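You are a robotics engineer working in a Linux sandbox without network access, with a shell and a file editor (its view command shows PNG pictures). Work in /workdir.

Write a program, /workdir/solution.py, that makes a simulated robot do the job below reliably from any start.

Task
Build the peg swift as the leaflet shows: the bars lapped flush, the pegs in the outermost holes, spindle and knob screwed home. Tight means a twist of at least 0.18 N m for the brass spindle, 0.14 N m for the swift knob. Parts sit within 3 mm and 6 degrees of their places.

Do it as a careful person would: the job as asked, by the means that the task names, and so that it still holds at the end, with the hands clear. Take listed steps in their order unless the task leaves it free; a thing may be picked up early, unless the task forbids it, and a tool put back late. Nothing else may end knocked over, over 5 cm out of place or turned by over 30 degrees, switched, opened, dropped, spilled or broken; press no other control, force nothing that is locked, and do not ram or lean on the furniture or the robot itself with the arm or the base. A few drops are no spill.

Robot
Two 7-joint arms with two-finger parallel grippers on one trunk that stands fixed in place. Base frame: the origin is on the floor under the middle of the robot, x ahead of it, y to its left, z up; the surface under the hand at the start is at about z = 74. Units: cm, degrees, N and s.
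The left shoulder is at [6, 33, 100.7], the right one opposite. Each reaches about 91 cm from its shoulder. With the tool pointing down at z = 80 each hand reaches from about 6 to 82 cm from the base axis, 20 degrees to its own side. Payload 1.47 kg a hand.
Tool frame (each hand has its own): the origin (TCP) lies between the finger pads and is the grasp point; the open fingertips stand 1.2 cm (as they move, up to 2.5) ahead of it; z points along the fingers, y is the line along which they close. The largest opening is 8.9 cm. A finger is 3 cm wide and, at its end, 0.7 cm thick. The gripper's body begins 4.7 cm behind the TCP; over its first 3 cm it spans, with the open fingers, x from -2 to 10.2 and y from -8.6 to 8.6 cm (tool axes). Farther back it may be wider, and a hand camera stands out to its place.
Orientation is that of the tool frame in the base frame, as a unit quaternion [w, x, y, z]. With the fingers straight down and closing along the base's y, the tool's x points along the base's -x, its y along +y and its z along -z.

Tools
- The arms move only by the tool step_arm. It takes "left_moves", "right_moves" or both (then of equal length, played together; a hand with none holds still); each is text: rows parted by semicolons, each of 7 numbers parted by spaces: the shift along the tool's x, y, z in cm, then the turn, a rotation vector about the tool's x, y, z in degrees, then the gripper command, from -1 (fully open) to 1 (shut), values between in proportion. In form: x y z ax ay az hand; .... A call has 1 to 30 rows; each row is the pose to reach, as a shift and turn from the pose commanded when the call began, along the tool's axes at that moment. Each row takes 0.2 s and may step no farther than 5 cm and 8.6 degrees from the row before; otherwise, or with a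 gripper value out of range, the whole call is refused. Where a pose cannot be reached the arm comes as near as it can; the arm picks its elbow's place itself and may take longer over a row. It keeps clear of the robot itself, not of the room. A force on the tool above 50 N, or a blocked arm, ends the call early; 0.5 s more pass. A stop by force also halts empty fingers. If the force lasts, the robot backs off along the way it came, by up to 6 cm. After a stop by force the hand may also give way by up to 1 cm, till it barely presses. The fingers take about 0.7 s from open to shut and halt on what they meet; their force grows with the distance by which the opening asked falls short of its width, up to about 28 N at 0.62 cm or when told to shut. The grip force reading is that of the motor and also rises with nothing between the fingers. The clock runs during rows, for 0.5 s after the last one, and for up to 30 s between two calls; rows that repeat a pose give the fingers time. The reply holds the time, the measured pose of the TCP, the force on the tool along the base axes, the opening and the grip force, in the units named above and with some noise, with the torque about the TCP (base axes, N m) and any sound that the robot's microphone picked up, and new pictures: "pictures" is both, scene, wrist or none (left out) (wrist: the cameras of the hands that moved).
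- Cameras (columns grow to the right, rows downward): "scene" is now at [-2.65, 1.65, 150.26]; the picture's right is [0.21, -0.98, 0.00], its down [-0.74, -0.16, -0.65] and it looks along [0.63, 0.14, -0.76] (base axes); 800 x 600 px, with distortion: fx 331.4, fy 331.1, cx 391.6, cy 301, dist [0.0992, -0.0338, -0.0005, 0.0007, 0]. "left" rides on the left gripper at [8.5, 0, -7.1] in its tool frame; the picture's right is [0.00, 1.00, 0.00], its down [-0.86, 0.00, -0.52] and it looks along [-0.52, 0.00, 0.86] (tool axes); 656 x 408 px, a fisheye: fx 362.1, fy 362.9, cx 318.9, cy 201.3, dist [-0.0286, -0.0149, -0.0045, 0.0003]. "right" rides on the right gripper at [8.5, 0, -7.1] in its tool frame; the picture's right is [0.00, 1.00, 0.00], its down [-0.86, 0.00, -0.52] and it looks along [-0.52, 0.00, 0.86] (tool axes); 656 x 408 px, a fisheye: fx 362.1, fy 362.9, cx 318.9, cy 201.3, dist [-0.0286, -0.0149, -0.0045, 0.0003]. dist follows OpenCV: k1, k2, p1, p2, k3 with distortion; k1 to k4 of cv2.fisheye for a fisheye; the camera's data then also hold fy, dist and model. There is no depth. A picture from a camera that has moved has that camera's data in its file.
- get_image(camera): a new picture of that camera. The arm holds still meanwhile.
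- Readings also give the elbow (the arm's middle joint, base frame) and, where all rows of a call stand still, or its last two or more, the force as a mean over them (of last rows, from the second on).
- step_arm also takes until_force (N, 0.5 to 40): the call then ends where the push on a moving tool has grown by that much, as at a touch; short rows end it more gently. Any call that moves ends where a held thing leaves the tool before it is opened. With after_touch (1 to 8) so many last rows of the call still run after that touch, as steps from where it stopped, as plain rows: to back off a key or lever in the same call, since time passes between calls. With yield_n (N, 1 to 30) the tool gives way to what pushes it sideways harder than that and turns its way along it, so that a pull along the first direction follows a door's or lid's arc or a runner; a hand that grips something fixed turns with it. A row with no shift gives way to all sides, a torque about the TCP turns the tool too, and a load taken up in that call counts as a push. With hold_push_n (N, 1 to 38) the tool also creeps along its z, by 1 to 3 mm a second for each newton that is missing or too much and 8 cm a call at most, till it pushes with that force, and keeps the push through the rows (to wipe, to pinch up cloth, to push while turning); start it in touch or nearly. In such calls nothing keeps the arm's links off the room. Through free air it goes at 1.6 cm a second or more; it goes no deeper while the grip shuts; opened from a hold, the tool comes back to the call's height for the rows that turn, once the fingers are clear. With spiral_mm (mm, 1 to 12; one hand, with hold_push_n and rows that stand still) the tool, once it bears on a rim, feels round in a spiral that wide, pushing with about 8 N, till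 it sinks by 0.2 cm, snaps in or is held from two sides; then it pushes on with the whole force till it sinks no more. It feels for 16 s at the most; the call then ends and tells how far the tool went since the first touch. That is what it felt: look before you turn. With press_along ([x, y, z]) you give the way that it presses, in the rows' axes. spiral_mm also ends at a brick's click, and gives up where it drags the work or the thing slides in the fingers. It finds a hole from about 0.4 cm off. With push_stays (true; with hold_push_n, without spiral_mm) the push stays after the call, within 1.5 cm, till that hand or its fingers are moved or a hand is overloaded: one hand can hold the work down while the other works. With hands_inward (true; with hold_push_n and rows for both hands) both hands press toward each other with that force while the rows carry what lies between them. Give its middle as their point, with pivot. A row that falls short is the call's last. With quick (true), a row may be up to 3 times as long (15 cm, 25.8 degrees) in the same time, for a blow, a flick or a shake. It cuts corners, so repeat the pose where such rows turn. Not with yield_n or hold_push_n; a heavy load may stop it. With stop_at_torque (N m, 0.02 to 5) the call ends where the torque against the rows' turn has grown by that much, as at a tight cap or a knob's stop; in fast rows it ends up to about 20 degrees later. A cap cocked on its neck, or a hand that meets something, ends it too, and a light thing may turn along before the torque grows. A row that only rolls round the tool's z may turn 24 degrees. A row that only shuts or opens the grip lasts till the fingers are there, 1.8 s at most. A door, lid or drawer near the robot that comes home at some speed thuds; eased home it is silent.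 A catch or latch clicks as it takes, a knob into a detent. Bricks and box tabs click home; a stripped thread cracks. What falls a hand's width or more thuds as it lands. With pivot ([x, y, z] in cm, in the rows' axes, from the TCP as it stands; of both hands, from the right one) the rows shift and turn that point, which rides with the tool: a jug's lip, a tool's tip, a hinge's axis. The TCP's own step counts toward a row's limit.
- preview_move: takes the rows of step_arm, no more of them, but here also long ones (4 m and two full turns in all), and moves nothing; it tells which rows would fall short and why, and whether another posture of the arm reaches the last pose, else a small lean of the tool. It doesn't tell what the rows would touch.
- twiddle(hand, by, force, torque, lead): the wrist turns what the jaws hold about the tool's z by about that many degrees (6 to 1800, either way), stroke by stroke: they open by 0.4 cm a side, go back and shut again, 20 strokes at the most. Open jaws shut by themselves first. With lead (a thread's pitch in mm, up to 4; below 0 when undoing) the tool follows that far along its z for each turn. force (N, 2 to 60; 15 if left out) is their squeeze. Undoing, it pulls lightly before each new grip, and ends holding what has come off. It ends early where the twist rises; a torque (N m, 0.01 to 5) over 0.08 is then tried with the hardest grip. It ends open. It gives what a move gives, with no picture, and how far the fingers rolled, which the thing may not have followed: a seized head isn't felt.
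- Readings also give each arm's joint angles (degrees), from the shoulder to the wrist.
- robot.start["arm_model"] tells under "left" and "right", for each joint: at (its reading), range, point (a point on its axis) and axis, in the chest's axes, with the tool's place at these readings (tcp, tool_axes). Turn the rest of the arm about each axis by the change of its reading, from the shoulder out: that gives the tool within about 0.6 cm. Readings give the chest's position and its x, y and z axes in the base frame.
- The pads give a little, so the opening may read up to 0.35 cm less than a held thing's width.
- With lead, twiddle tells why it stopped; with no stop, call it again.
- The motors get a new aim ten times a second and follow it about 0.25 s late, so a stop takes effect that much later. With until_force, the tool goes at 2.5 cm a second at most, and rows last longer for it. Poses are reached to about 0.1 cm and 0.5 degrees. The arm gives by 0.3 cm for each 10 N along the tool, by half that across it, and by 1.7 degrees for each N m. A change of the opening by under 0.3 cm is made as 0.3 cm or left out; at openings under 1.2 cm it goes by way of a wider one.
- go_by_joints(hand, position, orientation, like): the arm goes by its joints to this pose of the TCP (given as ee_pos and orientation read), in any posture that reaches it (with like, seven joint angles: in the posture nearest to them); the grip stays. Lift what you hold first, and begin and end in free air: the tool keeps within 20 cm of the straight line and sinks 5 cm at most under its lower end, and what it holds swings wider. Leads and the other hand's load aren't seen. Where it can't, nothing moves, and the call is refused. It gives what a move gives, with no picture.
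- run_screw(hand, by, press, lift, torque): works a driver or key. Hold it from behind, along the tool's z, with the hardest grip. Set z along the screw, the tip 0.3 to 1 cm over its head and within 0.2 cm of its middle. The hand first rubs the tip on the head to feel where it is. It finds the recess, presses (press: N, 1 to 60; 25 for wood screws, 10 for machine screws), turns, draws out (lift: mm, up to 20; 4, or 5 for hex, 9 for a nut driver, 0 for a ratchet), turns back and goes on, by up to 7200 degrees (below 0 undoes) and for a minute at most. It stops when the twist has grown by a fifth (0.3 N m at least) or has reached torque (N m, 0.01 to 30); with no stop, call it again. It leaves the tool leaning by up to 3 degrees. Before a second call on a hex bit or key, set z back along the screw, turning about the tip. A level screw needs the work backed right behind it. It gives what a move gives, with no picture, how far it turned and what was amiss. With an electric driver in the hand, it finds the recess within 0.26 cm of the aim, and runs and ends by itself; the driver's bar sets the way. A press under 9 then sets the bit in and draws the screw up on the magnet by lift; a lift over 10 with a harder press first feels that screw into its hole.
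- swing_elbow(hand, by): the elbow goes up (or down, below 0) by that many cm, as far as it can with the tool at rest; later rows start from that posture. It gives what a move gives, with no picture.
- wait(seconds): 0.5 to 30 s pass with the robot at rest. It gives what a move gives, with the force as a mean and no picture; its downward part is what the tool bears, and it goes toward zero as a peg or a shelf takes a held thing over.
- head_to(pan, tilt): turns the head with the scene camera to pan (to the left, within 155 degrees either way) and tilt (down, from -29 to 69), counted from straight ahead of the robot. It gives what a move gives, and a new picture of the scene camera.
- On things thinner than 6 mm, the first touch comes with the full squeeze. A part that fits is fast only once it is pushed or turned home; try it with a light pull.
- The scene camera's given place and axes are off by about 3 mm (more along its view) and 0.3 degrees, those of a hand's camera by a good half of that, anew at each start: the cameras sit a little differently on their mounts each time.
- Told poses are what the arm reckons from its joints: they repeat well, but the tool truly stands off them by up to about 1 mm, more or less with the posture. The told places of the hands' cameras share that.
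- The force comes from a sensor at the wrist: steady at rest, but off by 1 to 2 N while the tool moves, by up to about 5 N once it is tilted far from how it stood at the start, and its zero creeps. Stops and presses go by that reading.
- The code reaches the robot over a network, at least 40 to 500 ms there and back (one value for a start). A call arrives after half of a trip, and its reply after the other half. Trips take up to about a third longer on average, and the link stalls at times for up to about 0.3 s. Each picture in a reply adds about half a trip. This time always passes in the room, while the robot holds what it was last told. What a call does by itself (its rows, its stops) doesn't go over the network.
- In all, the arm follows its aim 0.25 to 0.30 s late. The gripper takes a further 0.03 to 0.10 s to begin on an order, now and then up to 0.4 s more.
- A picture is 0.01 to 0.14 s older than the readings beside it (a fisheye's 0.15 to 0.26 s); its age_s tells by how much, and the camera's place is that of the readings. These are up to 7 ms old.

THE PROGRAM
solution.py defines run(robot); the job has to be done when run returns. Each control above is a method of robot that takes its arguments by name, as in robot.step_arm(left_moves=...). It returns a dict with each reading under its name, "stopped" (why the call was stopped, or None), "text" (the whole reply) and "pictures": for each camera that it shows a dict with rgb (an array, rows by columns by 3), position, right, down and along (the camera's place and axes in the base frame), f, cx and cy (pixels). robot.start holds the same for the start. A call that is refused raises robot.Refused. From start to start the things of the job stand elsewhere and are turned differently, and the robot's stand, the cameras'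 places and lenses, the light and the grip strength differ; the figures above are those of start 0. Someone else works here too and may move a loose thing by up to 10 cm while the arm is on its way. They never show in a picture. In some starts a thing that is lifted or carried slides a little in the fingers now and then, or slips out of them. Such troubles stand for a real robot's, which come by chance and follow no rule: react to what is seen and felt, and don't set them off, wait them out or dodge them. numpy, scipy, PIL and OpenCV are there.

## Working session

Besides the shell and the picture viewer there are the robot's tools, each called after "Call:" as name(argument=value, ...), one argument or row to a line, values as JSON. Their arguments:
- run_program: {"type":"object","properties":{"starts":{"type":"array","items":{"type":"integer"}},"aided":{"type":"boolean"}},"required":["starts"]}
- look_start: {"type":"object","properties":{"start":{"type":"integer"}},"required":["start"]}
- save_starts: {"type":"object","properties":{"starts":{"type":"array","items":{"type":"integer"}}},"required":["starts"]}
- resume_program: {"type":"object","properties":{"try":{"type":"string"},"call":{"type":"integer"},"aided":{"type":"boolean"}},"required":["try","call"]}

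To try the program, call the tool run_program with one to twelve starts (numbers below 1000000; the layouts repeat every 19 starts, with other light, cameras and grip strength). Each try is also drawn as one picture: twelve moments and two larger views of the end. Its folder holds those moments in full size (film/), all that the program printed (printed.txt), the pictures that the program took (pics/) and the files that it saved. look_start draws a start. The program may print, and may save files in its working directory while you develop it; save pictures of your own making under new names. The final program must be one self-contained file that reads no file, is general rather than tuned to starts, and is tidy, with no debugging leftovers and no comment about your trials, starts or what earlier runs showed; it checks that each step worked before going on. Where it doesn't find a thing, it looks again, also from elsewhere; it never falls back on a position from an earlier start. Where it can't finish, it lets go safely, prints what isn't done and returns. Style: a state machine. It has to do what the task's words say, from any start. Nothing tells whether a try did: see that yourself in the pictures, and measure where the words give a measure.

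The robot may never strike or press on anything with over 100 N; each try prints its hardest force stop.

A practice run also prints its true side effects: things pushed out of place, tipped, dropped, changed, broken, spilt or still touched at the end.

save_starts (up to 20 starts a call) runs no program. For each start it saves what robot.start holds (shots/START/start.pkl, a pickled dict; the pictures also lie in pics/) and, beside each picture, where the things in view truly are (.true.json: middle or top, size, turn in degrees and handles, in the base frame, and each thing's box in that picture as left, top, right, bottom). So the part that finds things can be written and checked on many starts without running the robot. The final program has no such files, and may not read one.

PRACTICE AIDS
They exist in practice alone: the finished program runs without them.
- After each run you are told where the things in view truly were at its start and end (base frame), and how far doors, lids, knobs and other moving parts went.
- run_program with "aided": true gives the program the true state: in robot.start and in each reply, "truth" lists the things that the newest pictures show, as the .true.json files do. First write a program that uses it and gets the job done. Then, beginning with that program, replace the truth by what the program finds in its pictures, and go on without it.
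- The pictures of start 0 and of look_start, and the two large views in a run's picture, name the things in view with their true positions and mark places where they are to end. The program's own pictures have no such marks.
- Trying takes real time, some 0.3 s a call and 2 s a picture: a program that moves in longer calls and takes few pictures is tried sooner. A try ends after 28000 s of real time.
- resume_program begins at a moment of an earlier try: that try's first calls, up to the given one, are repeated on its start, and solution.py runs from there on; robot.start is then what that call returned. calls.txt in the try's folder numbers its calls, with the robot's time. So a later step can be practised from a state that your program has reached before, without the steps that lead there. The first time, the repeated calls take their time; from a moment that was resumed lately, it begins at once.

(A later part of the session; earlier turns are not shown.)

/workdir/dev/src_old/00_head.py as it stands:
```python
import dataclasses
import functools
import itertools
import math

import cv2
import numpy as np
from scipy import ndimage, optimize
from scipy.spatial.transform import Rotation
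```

```bash
cd /workdir && cat dev/src/00_head.py dev/src/10_geom.py dev/src/20_picture.py dev/src/25_fit.py
```

```text
"""Builds the peg swift.

A state machine works through the leaflet's steps. Before each step the scene camera surveys the table; the
hand cameras then fit the parts' outlines to a fraction of a millimetre. Every step is checked by touch and by
sight, and a step that fails is tried again from a new survey. Units: cm, degrees, N, N m.
"""

import copy
import dataclasses
import enum
import functools
import itertools
import math
import typing

import cv2
import numpy as np
from scipy import optimize, spatial
from scipy.spatial.transform import Rotation


# ---------------------------------------------------------------- geometry

AHEAD, LEFT, UP = np.eye(3)
TOOL_DOWN = np.diag([-1.0, 1.0, -1.0])


def turn(axis, degrees):
    """Rotation matrix about a unit axis."""
    x, y, z = axis
    cross = np.array([[0, -z, y], [z, 0, -x], [-y, x, 0]])
    angle = math.radians(degrees)
    return np.eye(3) + math.sin(angle) * cross + (1 - math.cos(angle)) * cross @ cross


def rotvec(matrix):
    return Rotation.from_matrix(matrix).as_rotvec(degrees=True)


def from_rotvec(vector):
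    return Rotation.from_rotvec(vector, degrees=True).as_matrix()


def tool_axes(yaw, tilt=0.0):
    """Axes of a tool whose camera looks toward the heading yaw; a tilt swings the fingers that way."""
    return turn(UP, yaw) @ turn(LEFT, -tilt) @ TOOL_DOWN


def heading(degrees):
    return np.array([math.cos(math.radians(degrees)), math.sin(math.radians(degrees)), 0.0])


def bearing(vector):
    return math.degrees(math.atan2(vector[1], vector[0]))


def wrap(angle, period=360.0):
    return (angle + period / 2) % period - period / 2


def unit(vector):
    return vector / np.linalg.norm(vector, axis=-1, keepdims=True)


def at_height(point, z):
    return np.array([point[0], point[1], z], float)


def flat_distance(a, b):
    return np.linalg.norm((np.asarray(a) - b)[..., :2], axis=-1)


def lattice(xs, ys, zs):
    """All combinations of the given coordinates."""
    return np.stack(np.meshgrid(xs, ys, zs, indexing="ij"), -1).reshape(-1, 3).astype(float)


def spaced(low, high, spacing):
    return np.linspace(low, high, math.ceil((high - low) / spacing) + 1)


class Pose(typing.NamedTuple):
    """An origin and three axes (the columns) in some parent frame."""

    at: np.ndarray
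    axes: np.ndarray = np.eye(3)

    @classmethod
    def level(cls, at, yaw):
        return cls(np.array(at, float), turn(UP, yaw))

    @property
    def yaw(self):
        return bearing(self.axes[:, 1]) - 90

    def __matmul__(self, other):
        return Pose(self.to_parent(other.at), self.axes @ other.axes)

    def inverse(self):
        return Pose(-self.at @ self.axes, self.axes.T)

    def to_parent(self, points):
        return points @ self.axes.T + self.at

    def to_local(self, points):
        return (points - self.at) @ self.axes

    def shifted(self, shift):
        return Pose(self.at + shift, self.axes)

    def rotated(self, rotation, centre):
        return Pose(centre + rotation @ (self.at - centre), rotation @ self.axes)

    def turned(self, degrees, centre=None):
        """Turned about the vertical through the centre, by default its own origin."""
        return self.rotated(turn(UP, degrees), self.at if centre is None else centre)


def between(start, end, step=3.0, swing=7.0, winding=0):
    """Poses from start (left out) to end, at most step cm and swing degrees apart.

    winding adds whole turns about the vertical.
    """
    yaw = wrap(end.yaw - start.yaw) + 360 * winding
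    lean = rotvec(turn(UP, -yaw) @ end.axes @ start.axes.T)
    count = math.ceil(max(np.linalg.norm(end.at - start.at) / step, np.linalg.norm(lean + yaw * UP) / swing, 1))
    return [Pose(start.at + share * (end.at - start.at), turn(UP, share * yaw) @ from_rotvec(share * lean) @ start.axes)
            for share in np.arange(1, count + 1) / count]


def box_distance(points, boxes):
    """The least distance from any of the points to any of the boxes, each given by two opposite corners."""
    if not len(points):
        return math.inf
    gaps = np.maximum(np.maximum(boxes[:, 0] - points[:, None], points[:, None] - boxes[:, 1]), 0)
    return math.sqrt((gaps * gaps).sum(2).min())


def corners(box):
    return lattice(*np.transpose(box))


# ---------------------------------------------------------------- the robot's build

def fingertip(opening):
    """How far the fingertips stand ahead of the TCP; they swing forward as they shut."""
    return math.sqrt(5.5 ** 2 - ((opening - 1.7) / 2) ** 2) - 3.0


def finger_boxes(opening):
    """Boxes round the fingers and their links, in the tool frame."""
    tip, half = fingertip(opening), opening / 2
    return np.array([np.sort([(-1.55, side * half, tip - back), (1.55, side * (half + thick), tip - front)], 0)
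                     for thick, front, back in ((0.8, 0, 2.5), (1.5, 2.0, 5), (2.4, 4.0, 7)) for side in (1, -1)])


BODY_BOXES = np.array([[(-2.0, -8.6, -7.7), (10.6, 8.6, -4.7)],
                       [(-4.5, -8.6, -15.0), (11.0, 8.6, -7.7)],
                       [(-6.5, -6.5, -30.0), (6.5, 6.5, -15.0)]])


class Chain:
    """Kinematics of one arm, from the robot's own arm model."""

    def __init__(self, model, chest):
        self.rest = np.array(model["at"], float)
        self.limits = np.array(model["range"], float)
        self.points = chest.to_parent(np.array(model["point"], float))
        self.axes = unit(np.array(model["axis"], float) @ chest.axes.T)
        self.tool = chest @ Pose(np.array(model["tcp"], float), np.array(model["tool_axes"], float).T)
        self.shoulder, elbow, wrist = self.points[[0, 3, 4]]
        self.span = np.linalg.norm(elbow - self.shoulder) + np.linalg.norm(wrist - elbow)
        self.wrist = self.tool.to_local(wrist)
        self.roll_sign = np.sign(self.axes[6] @ self.tool.axes[:, 2])

    def forward(self, joints):
        """The tool's pose, a point on each joint's axis, and those axes."""
        spin, shift = np.eye(3), np.zeros(3)
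        points, axes = np.empty((7, 3)), np.empty((7, 3))
        for i in range(7):
            points[i] = spin @ self.points[i] + shift
            axes[i] = spin @ self.axes[i]
            spin = spin @ turn(self.axes[i], joints[i] - self.rest[i])
            shift = points[i] - spin @ self.points[i]
        return Pose(shift, spin) @ self.tool, points, axes

    def solve(self, pose, seed):
        """The joints nearest to the seed that reach a pose well inside their limits, or None."""
        joints = np.array(seed, float)
        for _ in range(15):
            tool, points, axes = self.forward(joints)
            twist = pose.axes @ tool.axes.T
            miss = np.r_[pose.at - tool.at, 10 * (twist - twist.T)[(2, 0, 1), (1, 2, 0)]]
            if np.abs(miss).max() < 0.1:
                at_ease = ((joints > self.limits[:, 0] + 8).all() and (joints < self.limits[:, 1] - 8).all()
                           and np.linalg.norm(points[4] - self.shoulder) < self.span - 0.7
                           and points[3, 2] > self.shoulder[2] + 2)
                return joints if at_ease else None
            jacobian = np.vstack([np.cross(axes, tool.at - points).T, 20 * axes.T])
            step = np.degrees(jacobian.T @ np.linalg.solve(jacobian @ jacobian.T + 0.3 * np.eye(6), miss))
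            joints += step * min(1.0, 20 / np.abs(step).max())
        return None

    def spare_reach(self, pose):
        """About how much farther the wrist could be from the shoulder than at this pose."""
        x, y, z = pose.to_local(self.shoulder)
        return self.span - math.hypot(math.hypot(x, y) - math.hypot(*self.wrist[:2]), z - self.wrist[2])

    def raised(self, pose, z):
        """The pose lifted to at least a height, and drawn toward the shoulder as far as the reach demands."""
        pose = Pose(at_height(pose.at, max(z, pose.at[2])), pose.axes)
        return pose.shifted(max(0.0, 2.0 - self.spare_reach(pose)) * heading(bearing(self.shoulder - pose.at)))

    def posture(self, pose):
        """The elbow-up joints for a pose, or None."""
        if self.spare_reach(pose) < 0:
            return None
        outward = bearing(pose.to_parent(self.wrist[2] * UP) - self.shoulder)
        seed = np.array([outward * self.axes[0, 2], 25, 0, 95, 0, 60, 0])
        seed[6] = self.roll_sign * wrap(self.forward(seed)[0].yaw - pose.yaw)
        return self.solve(pose, seed)

    def follow(self, poses, joints):
        """The joints in which the arm ends a run through the poses, or None if it can't follow them."""
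        for pose in poses:
            reached = self.solve(pose, joints)
            if reached is None or np.abs(reached - joints).max() > 25:
                return None
            joints = reached
        return joints


# ---------------------------------------------------------------- pictures

class Picture:
    """One camera picture with its lens and its place."""

    def __init__(self, data):
        self.rgb = cv2.GaussianBlur(np.asarray(data["rgb"], np.float32), (0, 0), 0.6)
        self.fisheye = data.get("model") == "fisheye"
        self.focal = np.array([data["f"], data.get("fy", data["f"])], float)
        self.centre = np.array([data["cx"], data["cy"]], float)
        self.dist = np.array(data.get("dist", np.zeros(5)), float)
        self.told = Pose(np.array(data["position"], float), np.array([data["right"], data["down"], data["along"]]).T)
        self.camera = self.told
        self.clear = np.pad(np.ones(np.subtract(self.rgb.shape[:2], 4), np.float32), 2)
        if self.fisheye:
            rows, columns = np.indices(self.clear.shape)
            self.clear[np.hypot(columns - self.centre[0], rows - self.centre[1]) > 0.97 * self.focal[0]] = 0

    def remount(self, mount):
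        """Corrects the told place and axes by a shift and a rotation vector in the camera's own frame."""
        self.camera = self.told @ Pose(mount[:3], from_rotvec(mount[3:]))

    def project(self, points):
        local, k = self.camera.to_local(points), self.dist
        if self.fisheye:
            radius = np.hypot(local[..., 0], local[..., 1]) + 1e-12
            angle = np.minimum(np.arctan2(radius, local[..., 2]), 1.4)
            a2 = angle ** 2
            scale = angle * (1 + a2 * (k[0] + a2 * (k[1] + a2 * (k[2] + a2 * k[3])))) / radius
            return local[..., :2] * scale[..., None] * self.focal + self.centre
        depth = np.maximum(local[..., 2], 1.0)
        a, b = local[..., 0] / depth, local[..., 1] / depth
        r2 = np.minimum(a * a + b * b, 2.6)
        scale = 1 + r2 * (k[0] + r2 * (k[1] + r2 * k[4]))
        u = a * scale + 2 * k[2] * a * b + k[3] * (r2 + 2 * a * a)
        v = b * scale + k[2] * (r2 + 2 * b * b) + 2 * k[3] * a * b
        return np.stack([u, v], -1) * self.focal + self.centre

    def sample(self, pixels, image=None):
        """Bilinear colours at an array of pixels of any shape."""
        image = self.rgb if image is None else image
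        flat = np.asarray(pixels, np.float32).reshape(-1, 2)
        padded = np.zeros((len(flat) // 1024 + 1, 1024, 2), np.float32)
        padded.reshape(-1, 2)[:len(flat)] = flat
        values = cv2.remap(image, padded, None, cv2.INTER_LINEAR, borderMode=cv2.BORDER_REPLICATE)
        return values.reshape(padded.size // 2, -1)[:len(flat)].reshape(pixels.shape[:-1] + image.shape[2:])

    def shows(self, pixels):
        return self.sample(pixels, self.clear) > 0.99

    def without(self, solids):
        """The picture with solids masked out; each is given by points on its surface, in order along it."""
        masked = copy.copy(self)
        masked.clear = self.clear.copy()
        for points in solids:
            for first in range(0, len(points), 30):
                hull = cv2.convexHull(self.project(points[first:first + 44]).round().astype(np.int32))
                cv2.fillConvexPoly(masked.clear, hull, 0)
                cv2.polylines(masked.clear, [hull], True, 0, 7)
        return masked


# ---------------------------------------------------------------- fitting outlines to pictures
# An outline is an array of edge samples. Each has four rows: its point, the edge's direction, the direction
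# out of the part, and the colour weights under which the part is brighter than what adjoins it.

WOODIER = (0.7, 0.0, -0.7)
BRIGHTER = (0.6, 0.4, 0.0)
WARMER = (0.9, 0.0, -0.4)
DARKER = (0.0, -0.4, -0.6)
YELLOWER = (0.2, 0.55, -0.85)
REDDER = (0.7, -0.6, -0.4)
ANY_CHANGE = (0.0, 0.0, 0.0)


def edge_samples(points, directions, outward, contrast):
    return np.stack(np.broadcast_arrays(points, directions, outward, contrast), 1).astype(float)


def straight_edge(start, end, outward, contrast, spacing=0.3):
    start, end = np.array(start, float), np.array(end, float)
    count = max(2, round(np.linalg.norm(end - start) / spacing))
    points = start + (np.arange(count)[:, None] + 0.5) / count * (end - start)
    return edge_samples(points, unit(end - start), outward, contrast)


def round_edge(centre, radius, contrast, count, hole=False):
    angles = np.linspace(0, 2 * np.pi, count, endpoint=False)
    radial = np.stack([np.cos(angles), np.sin(angles), 0 * angles], 1)
    return edge_samples(centre + radius * radial, np.cross(UP, radial), -radial if hole else radial, contrast)


def arc_toward(eye, rim, low=-1.0, high=1.0):
    """The part of a rim round z where the cosine of the angle to the eye's bearing lies between low and high."""
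    cosine = rim[:, 2] @ heading(bearing(eye))
    return rim[(cosine >= low) & (cosine <= high)]


def flanks(eye, lower, upper, contrast):
    """The two silhouette lines of a cone round z between two (radius, height) pairs."""
    (r0, z0), (r1, z1) = lower, upper
    cosine = (r0 + (r1 - r0) / (z1 - z0) * (eye[2] - z0)) / max(math.hypot(eye[0], eye[1]), 1e-6)
    if abs(cosine) >= 1:
        return np.zeros((0, 4, 3))
    radials = [heading(bearing(eye) + side * math.degrees(math.acos(cosine))) for side in (1, -1)]
    return np.concatenate([straight_edge(r0 * r + z0 * UP, r1 * r + z1 * UP, r, contrast, 0.2) for r in radials])


def silhouette(eye, profile, contrast):
    """The outline of a convex solid turned round z from (radius, height) pairs."""
    pairs = list(itertools.pairwise(profile))
    parts = [flanks(eye, lower, upper, contrast) for lower, upper in pairs if upper[1] - lower[1] > 0.4]
    slopes = [None] + [(r1 - r0) / (z1 - z0) for (r0, z0), (r1, z1) in pairs] + [None]
    for (radius, z), below, above in zip(profile, slopes, slopes[1:]):
        rim = round_edge(z * UP, radius, contrast, max(16, round(30 * radius)))
        facing = [((eye - rim[:, 0]) * (cap * UP if slope is None else rim[:, 2] - slope * UP)).sum(1) > 0
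                  for slope, cap in ((below, -1), (above, 1))]
        rim[:, 2] = unit(rim[:, 0] - (profile[0][1] + profile[-1][1]) / 2 * UP)
        parts.append(rim[facing[0] != facing[1]])
    return np.concatenate(parts)


def placed(outline, pose, eye):
    """The samples that outline(eye) gives for a part at the pose, in the pose's parent frame."""
    samples = outline(pose.to_local(eye))
    samples[:, :3] = samples[:, :3] @ pose.axes.T
    samples[:, 0] += pose.at
    return samples


def edge_strength(change, contrast):
    return np.where(contrast.any(-1), (change * contrast).sum(-1), 0.5 * np.linalg.norm(change, axis=-1))


def search(picture, outline, poses, shifts, gap):
    """Of the poses, each under all shifts, the one whose outline shows best; it is probed gap cm to both sides."""
    best, found = -math.inf, None
    for pose in poses:
        samples = placed(outline, pose, picture.camera.at)
        samples = samples[::1 + len(samples) // 130]
        across = unit(np.cross(samples[:, 1], samples[:, 0] - picture.camera.at))
        across *= gap * np.sign((across * samples[:, 2]).sum(1, keepdims=True))
        inside, outside = (picture.project(samples[:, 0] + side * across + shifts[:, None]) for side in (-1, 1))
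        strength = edge_strength(picture.sample(inside) - picture.sample(outside), samples[:, 3])
        scores = (np.tanh(strength / 25) * picture.shows((inside + outside) / 2)).sum(1) / len(samples)
        if scores.max() > best:
            best, found = scores.max(), pose.shifted(shifts[scores.argmax()])
    return found


def find_edges(picture, samples, reach):
    """Looks up to reach pixels to both sides of each sample for its edge.

    Returns the number of samples in view and, for those with a plain edge, their points, the pixels found and
    the normals in the picture.
    """
    pixels = picture.project(samples[:, 0])
    along = unit(picture.project(samples[:, 0] + 0.01 * samples[:, 1]) - pixels + 1e-9)
    normal = along[:, ::-1] * (1, -1)
    outward = picture.project(samples[:, 0] + 0.01 * samples[:, 2]) - pixels
    normal *= np.where((normal * outward).sum(1) < 0, -1, 1)[:, None]
    seen = picture.shows(pixels + 2 * normal) & picture.shows(pixels - 2 * normal)
    samples, pixels, along, normal = samples[seen], pixels[seen], along[seen], normal[seen]
    if not len(samples):
        return 0, samples[:, 0], pixels, normal
    offsets = np.arange(-reach - 1.5, reach + 1.6, 0.5)
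    comb = pixels[:, None] + offsets[:, None] * normal[:, None]
    colours = sum(picture.sample(comb + shift * along[:, None]) for shift in (-1, 0, 1)) / 3
    drop = edge_strength(colours[:, :-4] - colours[:, 4:], samples[:, None, 3]) * picture.shows(comb[:, 2:-2])
    offsets, rows = offsets[2:-2], np.arange(len(drop))
    best = 1 + np.argmax((drop * (1 - 0.3 * (offsets / reach) ** 2))[:, 1:-1], 1)
    before, peak, after = drop[rows, best - 1], drop[rows, best], drop[rows, best + 1]
    offset = offsets[best] + np.clip(0.25 * (after - before) / np.maximum(2 * peak - before - after, 1e-6), -0.5, 0.5)
    plain = (peak > max(3.0, 0.25 * np.median(peak))) & (np.abs(offset) < reach + 0.4)
    return len(samples), samples[plain, 0], (pixels + offset[:, None] * normal)[plain], normal[plain]


def fit(pictures, outline, posed, spread, reaches=(8, 4, 2, 2)):
    """Adjusts parameters, from zero and by about their spread, till a part's outline lies on the pictures' edges.

    posed(parameters) gives the part's pose. Returns the parameters and the share of the samples in view that
    lie on an edge.
    """
    spread = np.array(spread, float)
    parameters, share = np.zeros(len(spread)), 0.0
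    for reach in reaches:
        start = posed(parameters)
        edges = [find_edges(picture, placed(outline, start, picture.camera.at), reach) for picture in pictures]
        if sum(len(found[1]) for found in edges) < 10:
            return parameters, 0.0

        def misses(values):
            motion = posed(values) @ start.inverse()
            return np.concatenate([((picture.project(motion.to_parent(points)) - pixels) * normals).sum(1)
                                   for picture, (_, points, pixels, normals) in zip(pictures, edges)])

        def costs(values):
            miss, scale = misses(values), 0.25 * reach
            return np.r_[np.sign(miss) * scale * np.sqrt(np.log1p((miss / scale) ** 2)), 0.5 * values / spread]

        parameters = optimize.least_squares(costs, parameters, x_scale=spread, max_nfev=15, ftol=1e-4).x
        share = (np.abs(misses(parameters)) < 1.0).sum() / sum(found[0] for found in edges)
    return parameters, share
```

```bash
cd /workdir && cat dev/src/30_parts.py dev/src/35_survey.py
```

```text
# ---------------------------------------------------------------- the shapes of the things

def slab(low, high):
    return lattice(spaced(low[0], high[0], 0.9), spaced(low[1], high[1], 0.9), (low[2], high[2]))


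def lathe(profile):
    rings = [(r0 + share * (r1 - r0), z0 + share * (z1 - z0)) for (r0, z0), (r1, z1) in itertools.pairwise(profile)
             for share in np.linspace(0, 1, 2 + int(z1 - z0))]
    return np.concatenate([round_edge(z * UP, radius, ANY_CHANGE, 10)[:, 0] for radius, z in rings])


def pinch(point, axes, width, floor):
    """The tool pose with these axes at which the pads meet a point while the fingertips just clear the floor."""
    pad = lattice(np.linspace(-1.5, 1.5, 7), (0,), fingertip(width) - np.linspace(0, 3, 13)) @ axes.T
    z = floor + 0.3 - pad[:, 2].min() + abs(axes[2, 1]) * (width / 2 + 1.2)
    touching = np.exp(-((pad[:, 2] + z - point[2]) / 0.6) ** 2)
    return Pose(at_height(point - touching @ pad / touching.sum(), z), axes)


class Grasp(typing.NamedTuple):
    """The tool's pose in a thing's frame before the fingers shut, and the thing's in the tool's frame after."""

    tool: Pose
    held: Pose
    cost: float

    @classmethod
    def of(cls, pose, tool, cost, settled=None):
        return cls(pose.inverse() @ tool, tool.inverse() @ (settled or pose), cost)


def lengthwise_grasps(pose, width, floor, middle, offsets, tilts, rolls):
    """Grasps across a long thing; one taken with a roll turns about its length till it lies flat on the pads."""
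    for flip, offset, tilt, roll in itertools.product((0, 180), offsets, tilts, rolls):
        along = heading(pose.yaw + flip)
        rolled = turn(along, roll)
        tool = pinch(middle + offset * along, rolled @ tool_axes(pose.yaw + flip, tilt), width, floor)
        yield Grasp.of(pose, tool, abs(tilt) / 15 + abs(roll) / 5 + abs(offset) / 8, pose.rotated(rolled, middle))


class Shape:
    """A shape's z axis points up as it stands in the finished swift.

    skin is a cloud of points on its surface; tint its colour against the table top's (differences of logarithms:
    light, red - green, green - blue); width the opening at which it is held; resting its pose on the table;
    roaming the room it needs to the table's edge; view where the hand holds it, from over its seat, to see both (ahead, aside, up). grasps() gives those that
    serve to build it in or, with any_way, all that serve to move it.
    """

    skin: np.ndarray
    tint: tuple
    width: float
    resting = Pose(np.zeros(3))
    roaming = 2.0
    view = (5.0, 0.0, 1.5)
    tilts = (0, -15, -30)
    turns = (0,)

    def box(self):
        return np.array([self.skin.min(0), self.skin.max(0)])

    def grasps(self, pose, floor, any_way):
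        middle = pose.to_parent(self.box.mean(0))
        return [Grasp.of(pose, pinch(middle, tool_axes(yaw, tilt), self.width, floor), -tilt / 15)
                for yaw in range(0, 360, 20) for tilt in ((0, -15, -30, -45) if any_way else self.tilts)]


class Bar(Shape):
    view = (0.0, 5.0, 2.5)
    turns = (-3, -1.5, 0, 1.5, 3)

    def __init__(self, length, width, bottom, top, bore, peg_holes, tint, notch_up):
        self.length, self.width, self.bottom, self.top, self.bore = length, width, bottom, top, bore
        self.peg_holes, self.tint, self.notch_up = peg_holes, tint, notch_up
        self.skin = slab((-length / 2, -width / 2, bottom), (length / 2, width / 2, top))

    def sides(self, eye):
        """The outline without the middle, where bars lap."""
        x, y, parts = self.length / 2, self.width / 2, []
        for side in (1, -1):
            z = self.bottom if side * eye[1] > y else self.top
            parts += [straight_edge((end * (y + 0.6), side * y, z), (end * (x - 0.3), side * y, z), side * LEFT, WOODIER)
                      for end in (1, -1)]
            z = self.bottom if side * eye[0] > x else self.top
            parts.append(straight_edge((side * x, 0.3 - y, z), (side * x, y - 0.3, z), side * AHEAD, WOODIER, 0.2))
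            parts += [round_edge((side * hole, 0, self.top), 0.455, WARMER, 20, hole=True) for hole in self.peg_holes]
        return np.concatenate(parts)

    def outline(self, eye):
        y, z = self.width / 2, (self.bottom + self.top) / 2 if self.notch_up else self.top
        x = y - 0.6 if self.notch_up else y + 0.6
        middle = [straight_edge((-x, side * y, z), (x, side * y, z), side * LEFT, WOODIER) for side in (1, -1) if side * eye[1] < y]
        return np.concatenate([self.sides(eye), *middle, round_edge(z * UP, self.bore, WARMER, 36, hole=True)])

    def grasps(self, pose, floor, any_way):
        offsets, rolls = ((0, 4.4, -4.4, 8), (0, 8, -8, 15, -15)) if any_way else ((4.4, 6.0), (0,))
        return list(lengthwise_grasps(pose, self.width, floor, pose.to_parent(self.box.mean(0)), offsets, self.tilts, rolls))


class Spindle(Shape):
    """Its origin is the middle of the brass barrel; the stud points down, the pin up."""

    skin = lathe([(0.4, -2.95), (0.4, -1.5), (1.5, -1.49), (1.5, 1.49), (0.5, 1.5), (0.5, 5.2)])
    tint, width = (-0.25, 0.29, 0.86), 3.0
    resting = Pose(1.48 * UP, turn(LEFT, 90))
    roaming = 6.0
    view = (3.0, 3.5, 2.5)
    turns = range(-180, 180, 6)

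    def outline(self, eye):
        pin = np.concatenate([flanks(eye, (0.498, 1.8), (0.498, 4.2), ANY_CHANGE), flanks(eye, (0.39, 4.7), (0.39, 5.1), ANY_CHANGE)])
        unhidden = (pin[:, 0, 2] - 1.5) * math.hypot(eye[0], eye[1]) > 1.6 * (pin[:, 0, 2] - eye[2])
        parts = [pin[unhidden], flanks(eye, (1.45, -1.2), (1.45, 1.2), YELLOWER)]
        for end in (1.49, -1.49):
            if eye[2] / end > 1.5:
                parts += [arc_toward(eye, round_edge(end * UP, 1.4, YELLOWER, 60), -0.85, -0.15),
                          arc_toward(eye, round_edge(end * UP, 1.4, ANY_CHANGE, 60), low=0.3)]
            else:
                parts.append(arc_toward(eye, round_edge(end * UP, 1.43, ANY_CHANGE, 60), low=0.3))
        if eye[2] > 5.5:
            parts += [arc_toward(eye, round_edge(1.49 * UP, 0.498, ANY_CHANGE, 24), low=0.3),
                      arc_toward(eye, round_edge(5.12 * UP, 0.315, ANY_CHANGE, 24), high=-0.6)]
        return np.concatenate(parts)

    def grasps(self, pose, floor, any_way):
        """To be stood up it is taken with the fingers slanting toward the stud."""
        if any_way:
            return list(lengthwise_grasps(pose, self.width, floor, pose.at, (0,), (0, -15, -30, -45), (0, 15, -15, 25, -25)))
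        point = pose.to_parent(0.4 * UP)
        return [Grasp.of(pose, pinch(point, tool_axes(pose.yaw + 180, tilt), self.width, floor - 0.1), abs(tilt - 26))
                for tilt in (26, 31)]


class Washer(Shape):
    skin = lathe([(1.85, 0.0), (1.85, 1.0)])
    tint, width = (0.7, 0.11, 0.12), 3.7
    tilts = (0, -15)

    def outline(self, _eye):
        return np.concatenate([round_edge(UP, 1.84, ANY_CHANGE, 60), round_edge(UP, 0.535, BRIGHTER, 24, hole=True)])


class Knob(Shape):
    profile = [(1.54, 0.0), (1.58, 1.32), (1.29, 1.87), (0.7, 2.1)]
    skin = lathe(profile)
    tint, width = (-0.9, 0.1, 0.07), 3.1
    tilts = (0,)

    def outline(self, eye):
        return silhouette(eye, self.profile, DARKER)


class Peg(Shape):
    """Its origin is the shoulder above the tenon."""

    head = 8.42
    skin = lathe([(0.42, -1.45), (0.42, -0.01), (0.83, 0.0), (0.68, 7.2), (1.03, head), (0.6, 8.92)])
    tint, width = (-0.35, 0.48, 0.28), 2.06
    view = (0.0, 4.0, 2.0)

    def outline(self, eye):
        return np.concatenate([flanks(eye, (0.68, 1.8), (0.68, 6.0), REDDER),
                               arc_toward(eye, round_edge(-1.45 * UP, 0.42, REDDER, 24), low=0.6),
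                               arc_toward(eye, round_edge(0 * UP, 0.83, REDDER, 32), 0.1, 0.9),
                               arc_toward(eye, round_edge(self.head * UP, 1.03, REDDER, 40), -0.6, 0.3),
                               round_edge(8.92 * UP, 0.6, ANY_CHANGE, 30)])

    def grasps(self, pose, floor, any_way):
        return [Grasp.of(pose, Pose(pose.to_parent(self.head * UP), tool_axes(yaw, tilt)), -tilt / 15)
                for yaw in range(0, 360, 20) for tilt in self.tilts]


class Rack(Shape):
    skin = slab((-8.5, -6.0, 0.0), (8.5, 6.0, 2.3))
    tint = (-0.65, 0.42, 0.36)
    seats = lattice((-0.5, 5.5), (-3.5, 3.5), (2.3,))


class Leaflet(Shape):
    """Its origin is the middle of the lower edge; it leans back along x."""

    skin = np.array([(0.6 * z, y, z) for z in spaced(0, 26.2, 1.5) for y in spaced(-21, 21, 1.5)])
    tint = (0.54, 0.13, 0.13)


FOOT_TINT, ARM_TINT = (-0.16, 0.40, 0.54), (0.32, 0.30, 0.50)
PEG_RADIUS, ROTOR_RADIUS = 19.0, 21.2
LOWER_FOOT = Bar(28.0, 4.0, 0.2, 2.15, 0.395, (), FOOT_TINT, notch_up=True)
UPPER_FOOT = Bar(28.0, 4.0, 0.2, 2.15, 0.43, (), FOOT_TINT, notch_up=False)
LOWER_ARM = Bar(42.0, 3.6, 0.03, 1.78, 0.535, (11.0, 15.0, PEG_RADIUS), ARM_TINT, notch_up=True)
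UPPER_ARM = Bar(42.0, 3.6, 0.03, 1.78, 0.535, (11.0, 15.0, PEG_RADIUS), ARM_TINT, notch_up=False)


@dataclasses.dataclass(eq=False)
class Thing:
    """A thing on the table.

    The heights are those of its origin over the table: entry where it is still clear of the swift, rest where it
    comes to a stop when lowered in, seat where it ends.
    """

    name: str
    shape: Shape
    entry: float = 0.0
    rest: float = 0.0
    seat: float = 0.0
    pose: Pose = None
    built: bool = False
    racked: bool = False

    @property
    def points(self):
        return self.pose.to_parent(self.shape.skin)


# ---------------------------------------------------------------- surveying the table

class TopView:
    """A picture laid flat on a level plane, as tints against the colour of the table top."""

    CELL = 0.25
    CORNER = np.array([28.0, -90.0])
    GRID = np.moveaxis(np.indices((360, 760)), 0, -1) * CELL + CORNER
    MIDDLE = (np.abs(GRID - (65, 5)) < (18, 55)).all(-1)

    def __init__(self, picture, z):
        self.picture, self.z = picture, z
        pixels = picture.project(np.dstack([self.GRID, np.full(self.GRID.shape[:2], z)]))
        self.open = picture.shows(pixels).astype(np.float32)
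        tints = self.tints_at(pixels)
        self.table_tint = np.median(tints[(self.open > 0) & self.MIDDLE], 0)
        tints -= self.table_tint
        self.bare = self.open * (np.abs(tints) < (0.55, 0.08, 0.1)).all(-1)
        shading = cv2.blur(tints * self.bare[..., None], (81, 81)) / (cv2.blur(self.bare, (81, 81))[..., None] + 1e-3)
        self.tints = tints - shading

    def tints_at(self, pixels):
        red, green, blue = np.moveaxis(np.log(self.picture.sample(pixels) + 8), -1, 0)
        return np.stack([(red + green + blue) / 3, red - green, green - blue], -1)

    @staticmethod
    def likeness(tints, tint, spread):
        return np.exp(-0.5 * (((tints - tint) / spread) ** 4).sum(-1)).astype(np.float32)

    def like(self, tint, spread=(0.35, 0.12, 0.17)):
        """How much each cell that is still open looks like a tint, from 0 to 1."""
        return self.likeness(self.tints, tint, spread) * self.open

    def on_level(self, place, z):
        """Where the line of sight through a place of this view meets another level."""
        eye = self.picture.camera.at
        return eye + (at_height(place, self.z) - eye) * (z - eye[2]) / (self.z - eye[2])

    def cover(self, points):
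        """Closes the cells that a convex solid hides or takes up."""
        eye = self.picture.camera.at
        points = points[points[:, 2] < eye[2] - 3]
        flat = eye + (points - eye) * (self.z - eye[2]) / (points[:, 2:] - eye[2])
        hull = cv2.convexHull(((flat[:, :2] - self.CORNER) / self.CELL).round().astype(np.int32)[:, ::-1].copy())
        cv2.fillConvexPoly(self.open, hull, 0)
        cv2.polylines(self.open, [hull], True, 0, 3)

    def table_top(self):
        """The places of all bare table top that hangs together with the middle of the view."""
        solid = cv2.morphologyEx(self.bare.astype(np.uint8), cv2.MORPH_OPEN, np.ones((9, 9), np.uint8))
        patches = cv2.connectedComponents(solid)[1]
        return self.GRID[np.isin(patches, patches[self.MIDDLE & (solid > 0)])]

    def match(self, likeness, inside, size, yaws, allowed):
        """The score, place and yaw at which a footprint best covers alike cells with unlike cells round it.

        inside(x, y) is the depth within the footprint, below zero outside; allowed marks where it may lie.
        """
        rows, columns = (np.flatnonzero(allowed.any(axis)) for axis in (1, 0))
        half = round(size / self.CELL)
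        window = tuple(slice(max(cells[0] - half, 0), cells[-1] + half + 1) for cells in (rows, columns))
        offsets = (np.moveaxis(np.indices((2 * half + 1,) * 2), 0, -1) - half) * self.CELL
        best = (-1.0, None, None)
        for yaw in yaws:
            depth = inside(*np.moveaxis(offsets @ turn(UP, yaw)[:2, :2], -1, 0))
            core, ring = np.clip(depth / self.CELL + 0.5, 0, 1), (depth < -0.5) & (depth > -1.7)
            kernel = (core / core.sum() - 0.6 * ring / ring.sum()).astype(np.float32)
            scores = cv2.filter2D(likeness[window], -1, kernel, borderType=cv2.BORDER_CONSTANT) * allowed[window]
            cell = np.unravel_index(scores.argmax(), scores.shape)
            if scores[cell] > best[0]:
                best = (float(scores[cell]), self.GRID[window][cell], float(yaw))
        return best

    def near(self, point, distance):
        return np.linalg.norm(self.GRID - point[:2], axis=-1) < distance

    def notch_score(self, bar, pose):
        """How plainly the steps of an upward notch show across a bar's top."""
        xs = np.arange(-9, 9.01, 0.2)
        points = pose.to_parent(lattice(xs, np.linspace(-0.4, 0.4, 7) * bar.width, (bar.top,)))
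        light = self.tints_at(self.picture.project(points))[:, 0].reshape(len(xs), -1)
        steps = np.abs(light[4:] - light[:-4])[:, (0, 1, -2, -1)].mean(1)
        return steps[np.abs(xs[2:-2]) < 3.2].mean() - np.median(steps)

    def pin_score(self, pose):
        """How plainly the end of the steel pin shows if the spindle lies at this pose."""
        pin = pose.to_parent(lattice((0,), (-1, 0, 1), np.arange(3.9, 5.3, 0.25)))
        left, middle, right = self.tints_at(self.picture.project(pin)).sum(1).reshape(3, -1)
        return (middle - np.maximum(left, right)).clip(0, 0.4).mean()

    def peg_score(self, seat):
        """How much the picture looks like a peg standing on a seat, from 0 to 1."""
        shafts = seat + lattice((-0.5, 0, 0.5), np.linspace(-0.7, 0.7, 5), np.linspace(4, 8.5, 10)).reshape(-1, 10, 3)
        tints = self.tints_at(self.picture.project(shafts)) - self.table_tint
        return self.likeness(tints, Peg.tint, (0.45, 0.12, 0.12)).mean(1).max()


def oblong(length, width):
    return lambda x, y: np.minimum(length / 2 - np.abs(x), width / 2 - np.abs(y))


def crossed(length, width):
    return lambda x, y: np.maximum(oblong(length, width)(x, y), oblong(length, width)(y, x))


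def disc(radius):
    return lambda x, y: radius - np.hypot(x, y)


class Bench:
    """What is known about the table and the things on it."""

    LEAST_SCORE = 0.3

    def __init__(self, table_z):
        self.table_z = table_z
        self.table_edges = None
        self.planned_site = None
        self.rack_yaw = None
        self.lower_foot = Thing("lower foot", LOWER_FOOT, 1.0, 0.0, 0.0)
        self.upper_foot = Thing("upper foot", UPPER_FOOT, 2.5, 0.0, 0.0)
        self.spindle = Thing("spindle", Spindle(), 5.75, 4.0, 3.65)
        self.washer = Thing("washer", Washer(), 9.6, 5.17, 5.17)
        self.lower_arm = Thing("lower arm", LOWER_ARM, 9.6, 6.2, 6.2)
        self.upper_arm = Thing("upper arm", UPPER_ARM, 9.6, 6.2, 6.2)
        self.knob = Thing("knob", Knob(), 9.7, 8.9, 8.27)
        self.pegs = [Thing(f"peg {number}", Peg(), 9.9, 7.98, 7.98, racked=True) for number in range(1, 5)]
        self.rack = Thing("peg block", Rack())
        self.leaflet = Thing("leaflet", Leaflet())
        self.feet, self.arms = [self.lower_foot, self.upper_foot], [self.lower_arm, self.upper_arm]
        self.parts = [*self.feet, self.spindle, self.washer, *self.arms, self.knob]
        self.things = [*self.parts, *self.pegs, self.rack, self.leaflet]

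    @property
    def site(self):
        """The pose of the swift's lower foot, planned or real."""
        return self.lower_foot.pose if self.lower_foot.built else self.planned_site

    def known(self, *left_out):
        return [thing for thing in self.things if thing.pose is not None and thing not in left_out]

    def missing(self):
        return [thing for thing in self.things if thing.pose is None]

    def obstacles(self, *left_out):
        return np.concatenate([thing.points for thing in self.known(*left_out)])

    def depth_on_table(self, points):
        """How far points lie inside the table's edge."""
        return -(points[..., :2] @ self.table_edges[:, :2].T + self.table_edges[:, 2]).max(-1)

    def resting(self, shape, place, yaw):
        return Pose.level(at_height(place, self.table_z), yaw) @ shape.resting

    def shift_all(self, shift):
        for thing in self.known():
            thing.pose = thing.pose.shifted(shift)

    def move_swift(self, motion):
        for thing in self.things:
            if thing.built:
                thing.pose = motion @ thing.pose

    def turn_rotor(self, degrees):
        for thing in self.arms + self.pegs:
            if thing.built:
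                thing.pose = thing.pose.turned(degrees, self.site.at)

    def free_holes(self):
        """The bearings of the outermost holes that have no peg yet."""
        taken = [bearing(peg.pose.at - self.site.at) for peg in self.pegs if peg.built]
        return [end for end in self.lower_arm.pose.yaw + np.arange(0, 360, 90)
                if all(abs(wrap(end - other)) > 45 for other in taken)]

    def hole(self, end):
        return at_height(self.site.at + PEG_RADIUS * heading(end), self.lower_arm.pose.at[2] + LOWER_ARM.top)

    def survey(self, picture):
        """Finds all loose things anew in a picture of the whole table."""
        view = TopView(picture, self.table_z + 1.0)
        if self.table_edges is None:
            self.table_edges = spatial.ConvexHull(view.table_top()).equations
        spindle = self.spindle.pose
        for thing in self.things:
            if not thing.built:
                thing.pose = None
        if self.lower_foot.built:
            self.follow_swift(view)
        self.find_missing(view)
        if spindle and self.spindle.pose and flat_distance(spindle.at, self.spindle.pose.at) < 1.2:
            self.spindle.pose = spindle

    def follow_swift(self, view):
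        """Notices if the begun swift has been pushed elsewhere."""
        old = self.site
        footprint = (crossed if self.upper_foot.built else oblong)(28.4, 4.6)
        score, place, yaw = view.match(view.like(FOOT_TINT), footprint, 17, old.yaw + np.arange(-42, 43, 2),
                                       view.near(old.at, 14))
        if score > self.LEAST_SCORE and (flat_distance(old.at[:2], place) > 2 or abs(yaw - old.yaw) > 6):
            self.move_swift(Pose.level(at_height(place, old.at[2]), yaw) @ old.inverse())

    def find_missing(self, view):
        """Looks for the things whose place is not known, the large ones first."""
        for thing in self.known():
            view.cover(thing.points)
        on_table = self.depth_on_table(view.GRID) > 1.0
        for things, finder in (([self.leaflet], self.find_leaflet), ([self.rack], self.find_rack),
                               (self.pegs, self.find_pegs), (self.arms, self.find_bars), (self.feet, self.find_bars),
                               ([self.washer], self.find_disc), ([self.spindle], self.find_spindle),
                               ([self.knob], self.find_disc)):
            missing = [thing for thing in things if thing.pose is None]
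            if missing:
                finder(view, missing, on_table)
            for thing in missing:
                if thing.pose is not None:
                    view.cover(thing.points)

    def find_leaflet(self, view, things, allowed):
        paper = view.like(Leaflet.tint, (0.3, 0.08, 0.1))
        score, place, yaw = view.match(paper, lambda x, y: np.where(x < 2, np.minimum(x + 1, 21 - np.abs(y)), -9), 24,
                                       np.arange(-45, 46, 1.5), allowed)
        if score > 0.5:
            things[0].pose = self.resting(things[0].shape, place, yaw)

    def find_rack(self, view, _things, allowed):
        wood = np.maximum(view.like(Rack.tint, (0.4, 0.14, 0.14)), 0.5 * view.like(Peg.tint, (0.3, 0.1, 0.1)))
        score, place, yaw = view.match(wood, oblong(17.6, 12.6), 13, np.arange(0, 180, 2), allowed)
        if score > self.LEAST_SCORE:
            poses = [self.resting(self.rack.shape, place, yaw + flip) for flip in (0, 180)]
            if self.rack_yaw is None:
                self.rack_yaw = max(poses, key=lambda pose: sum(map(view.peg_score, pose.to_parent(Rack.seats)))).yaw
            self.rack.pose = min(poses, key=lambda pose: abs(wrap(pose.yaw - self.rack_yaw)))

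    def find_pegs(self, view, pegs, allowed):
        for peg in pegs:
            if peg.racked and self.rack.pose:
                peg.pose = Pose(self.rack.pose.to_parent(Rack.seats[self.pegs.index(peg)]))

    def find_bars(self, view, bars, allowed):
        shape, found = bars[0].shape, []
        footprint, size = oblong(shape.length + 0.3, shape.width + 0.6), shape.length / 2 + 3
        for _ in bars:
            wood = view.like(shape.tint)
            score, place, yaw = view.match(wood, footprint, size, np.arange(0, 180, 3), allowed)
            if score > self.LEAST_SCORE:
                _, place, yaw = view.match(wood, footprint, size, yaw + np.arange(-2, 2.1, 0.5), view.near(place, 2))
                found.append(self.resting(shape, place, yaw))
                view.cover(found[-1].to_parent(shape.skin))
        if len(found) == len(bars):
            for bar, pose in zip(bars, sorted(found, key=lambda pose: -view.notch_score(shape, pose))):
                bar.pose = pose

    def find_disc(self, view, things, allowed):
        shape = things[0].shape
        score, place, _ = view.match(view.like(shape.tint, (0.45, 0.1, 0.12)), disc(shape.width / 2), 4, (0,), allowed)
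        if score > self.LEAST_SCORE:
            things[0].pose = self.resting(shape, view.on_level(place, self.table_z + shape.box[1, 2] / 2), 0)

    def find_spindle(self, view, things, allowed):
        shape = things[0].shape
        score, place, _ = view.match(view.like(shape.tint, (0.9, 0.16, 0.4)), disc(1.6), 4, (0,), allowed)
        if score > self.LEAST_SCORE:
            place = view.on_level(place, self.table_z + shape.resting.at[2])
            things[0].pose = max((self.resting(shape, place, yaw) for yaw in range(0, 360, 4)), key=view.pin_score)
```

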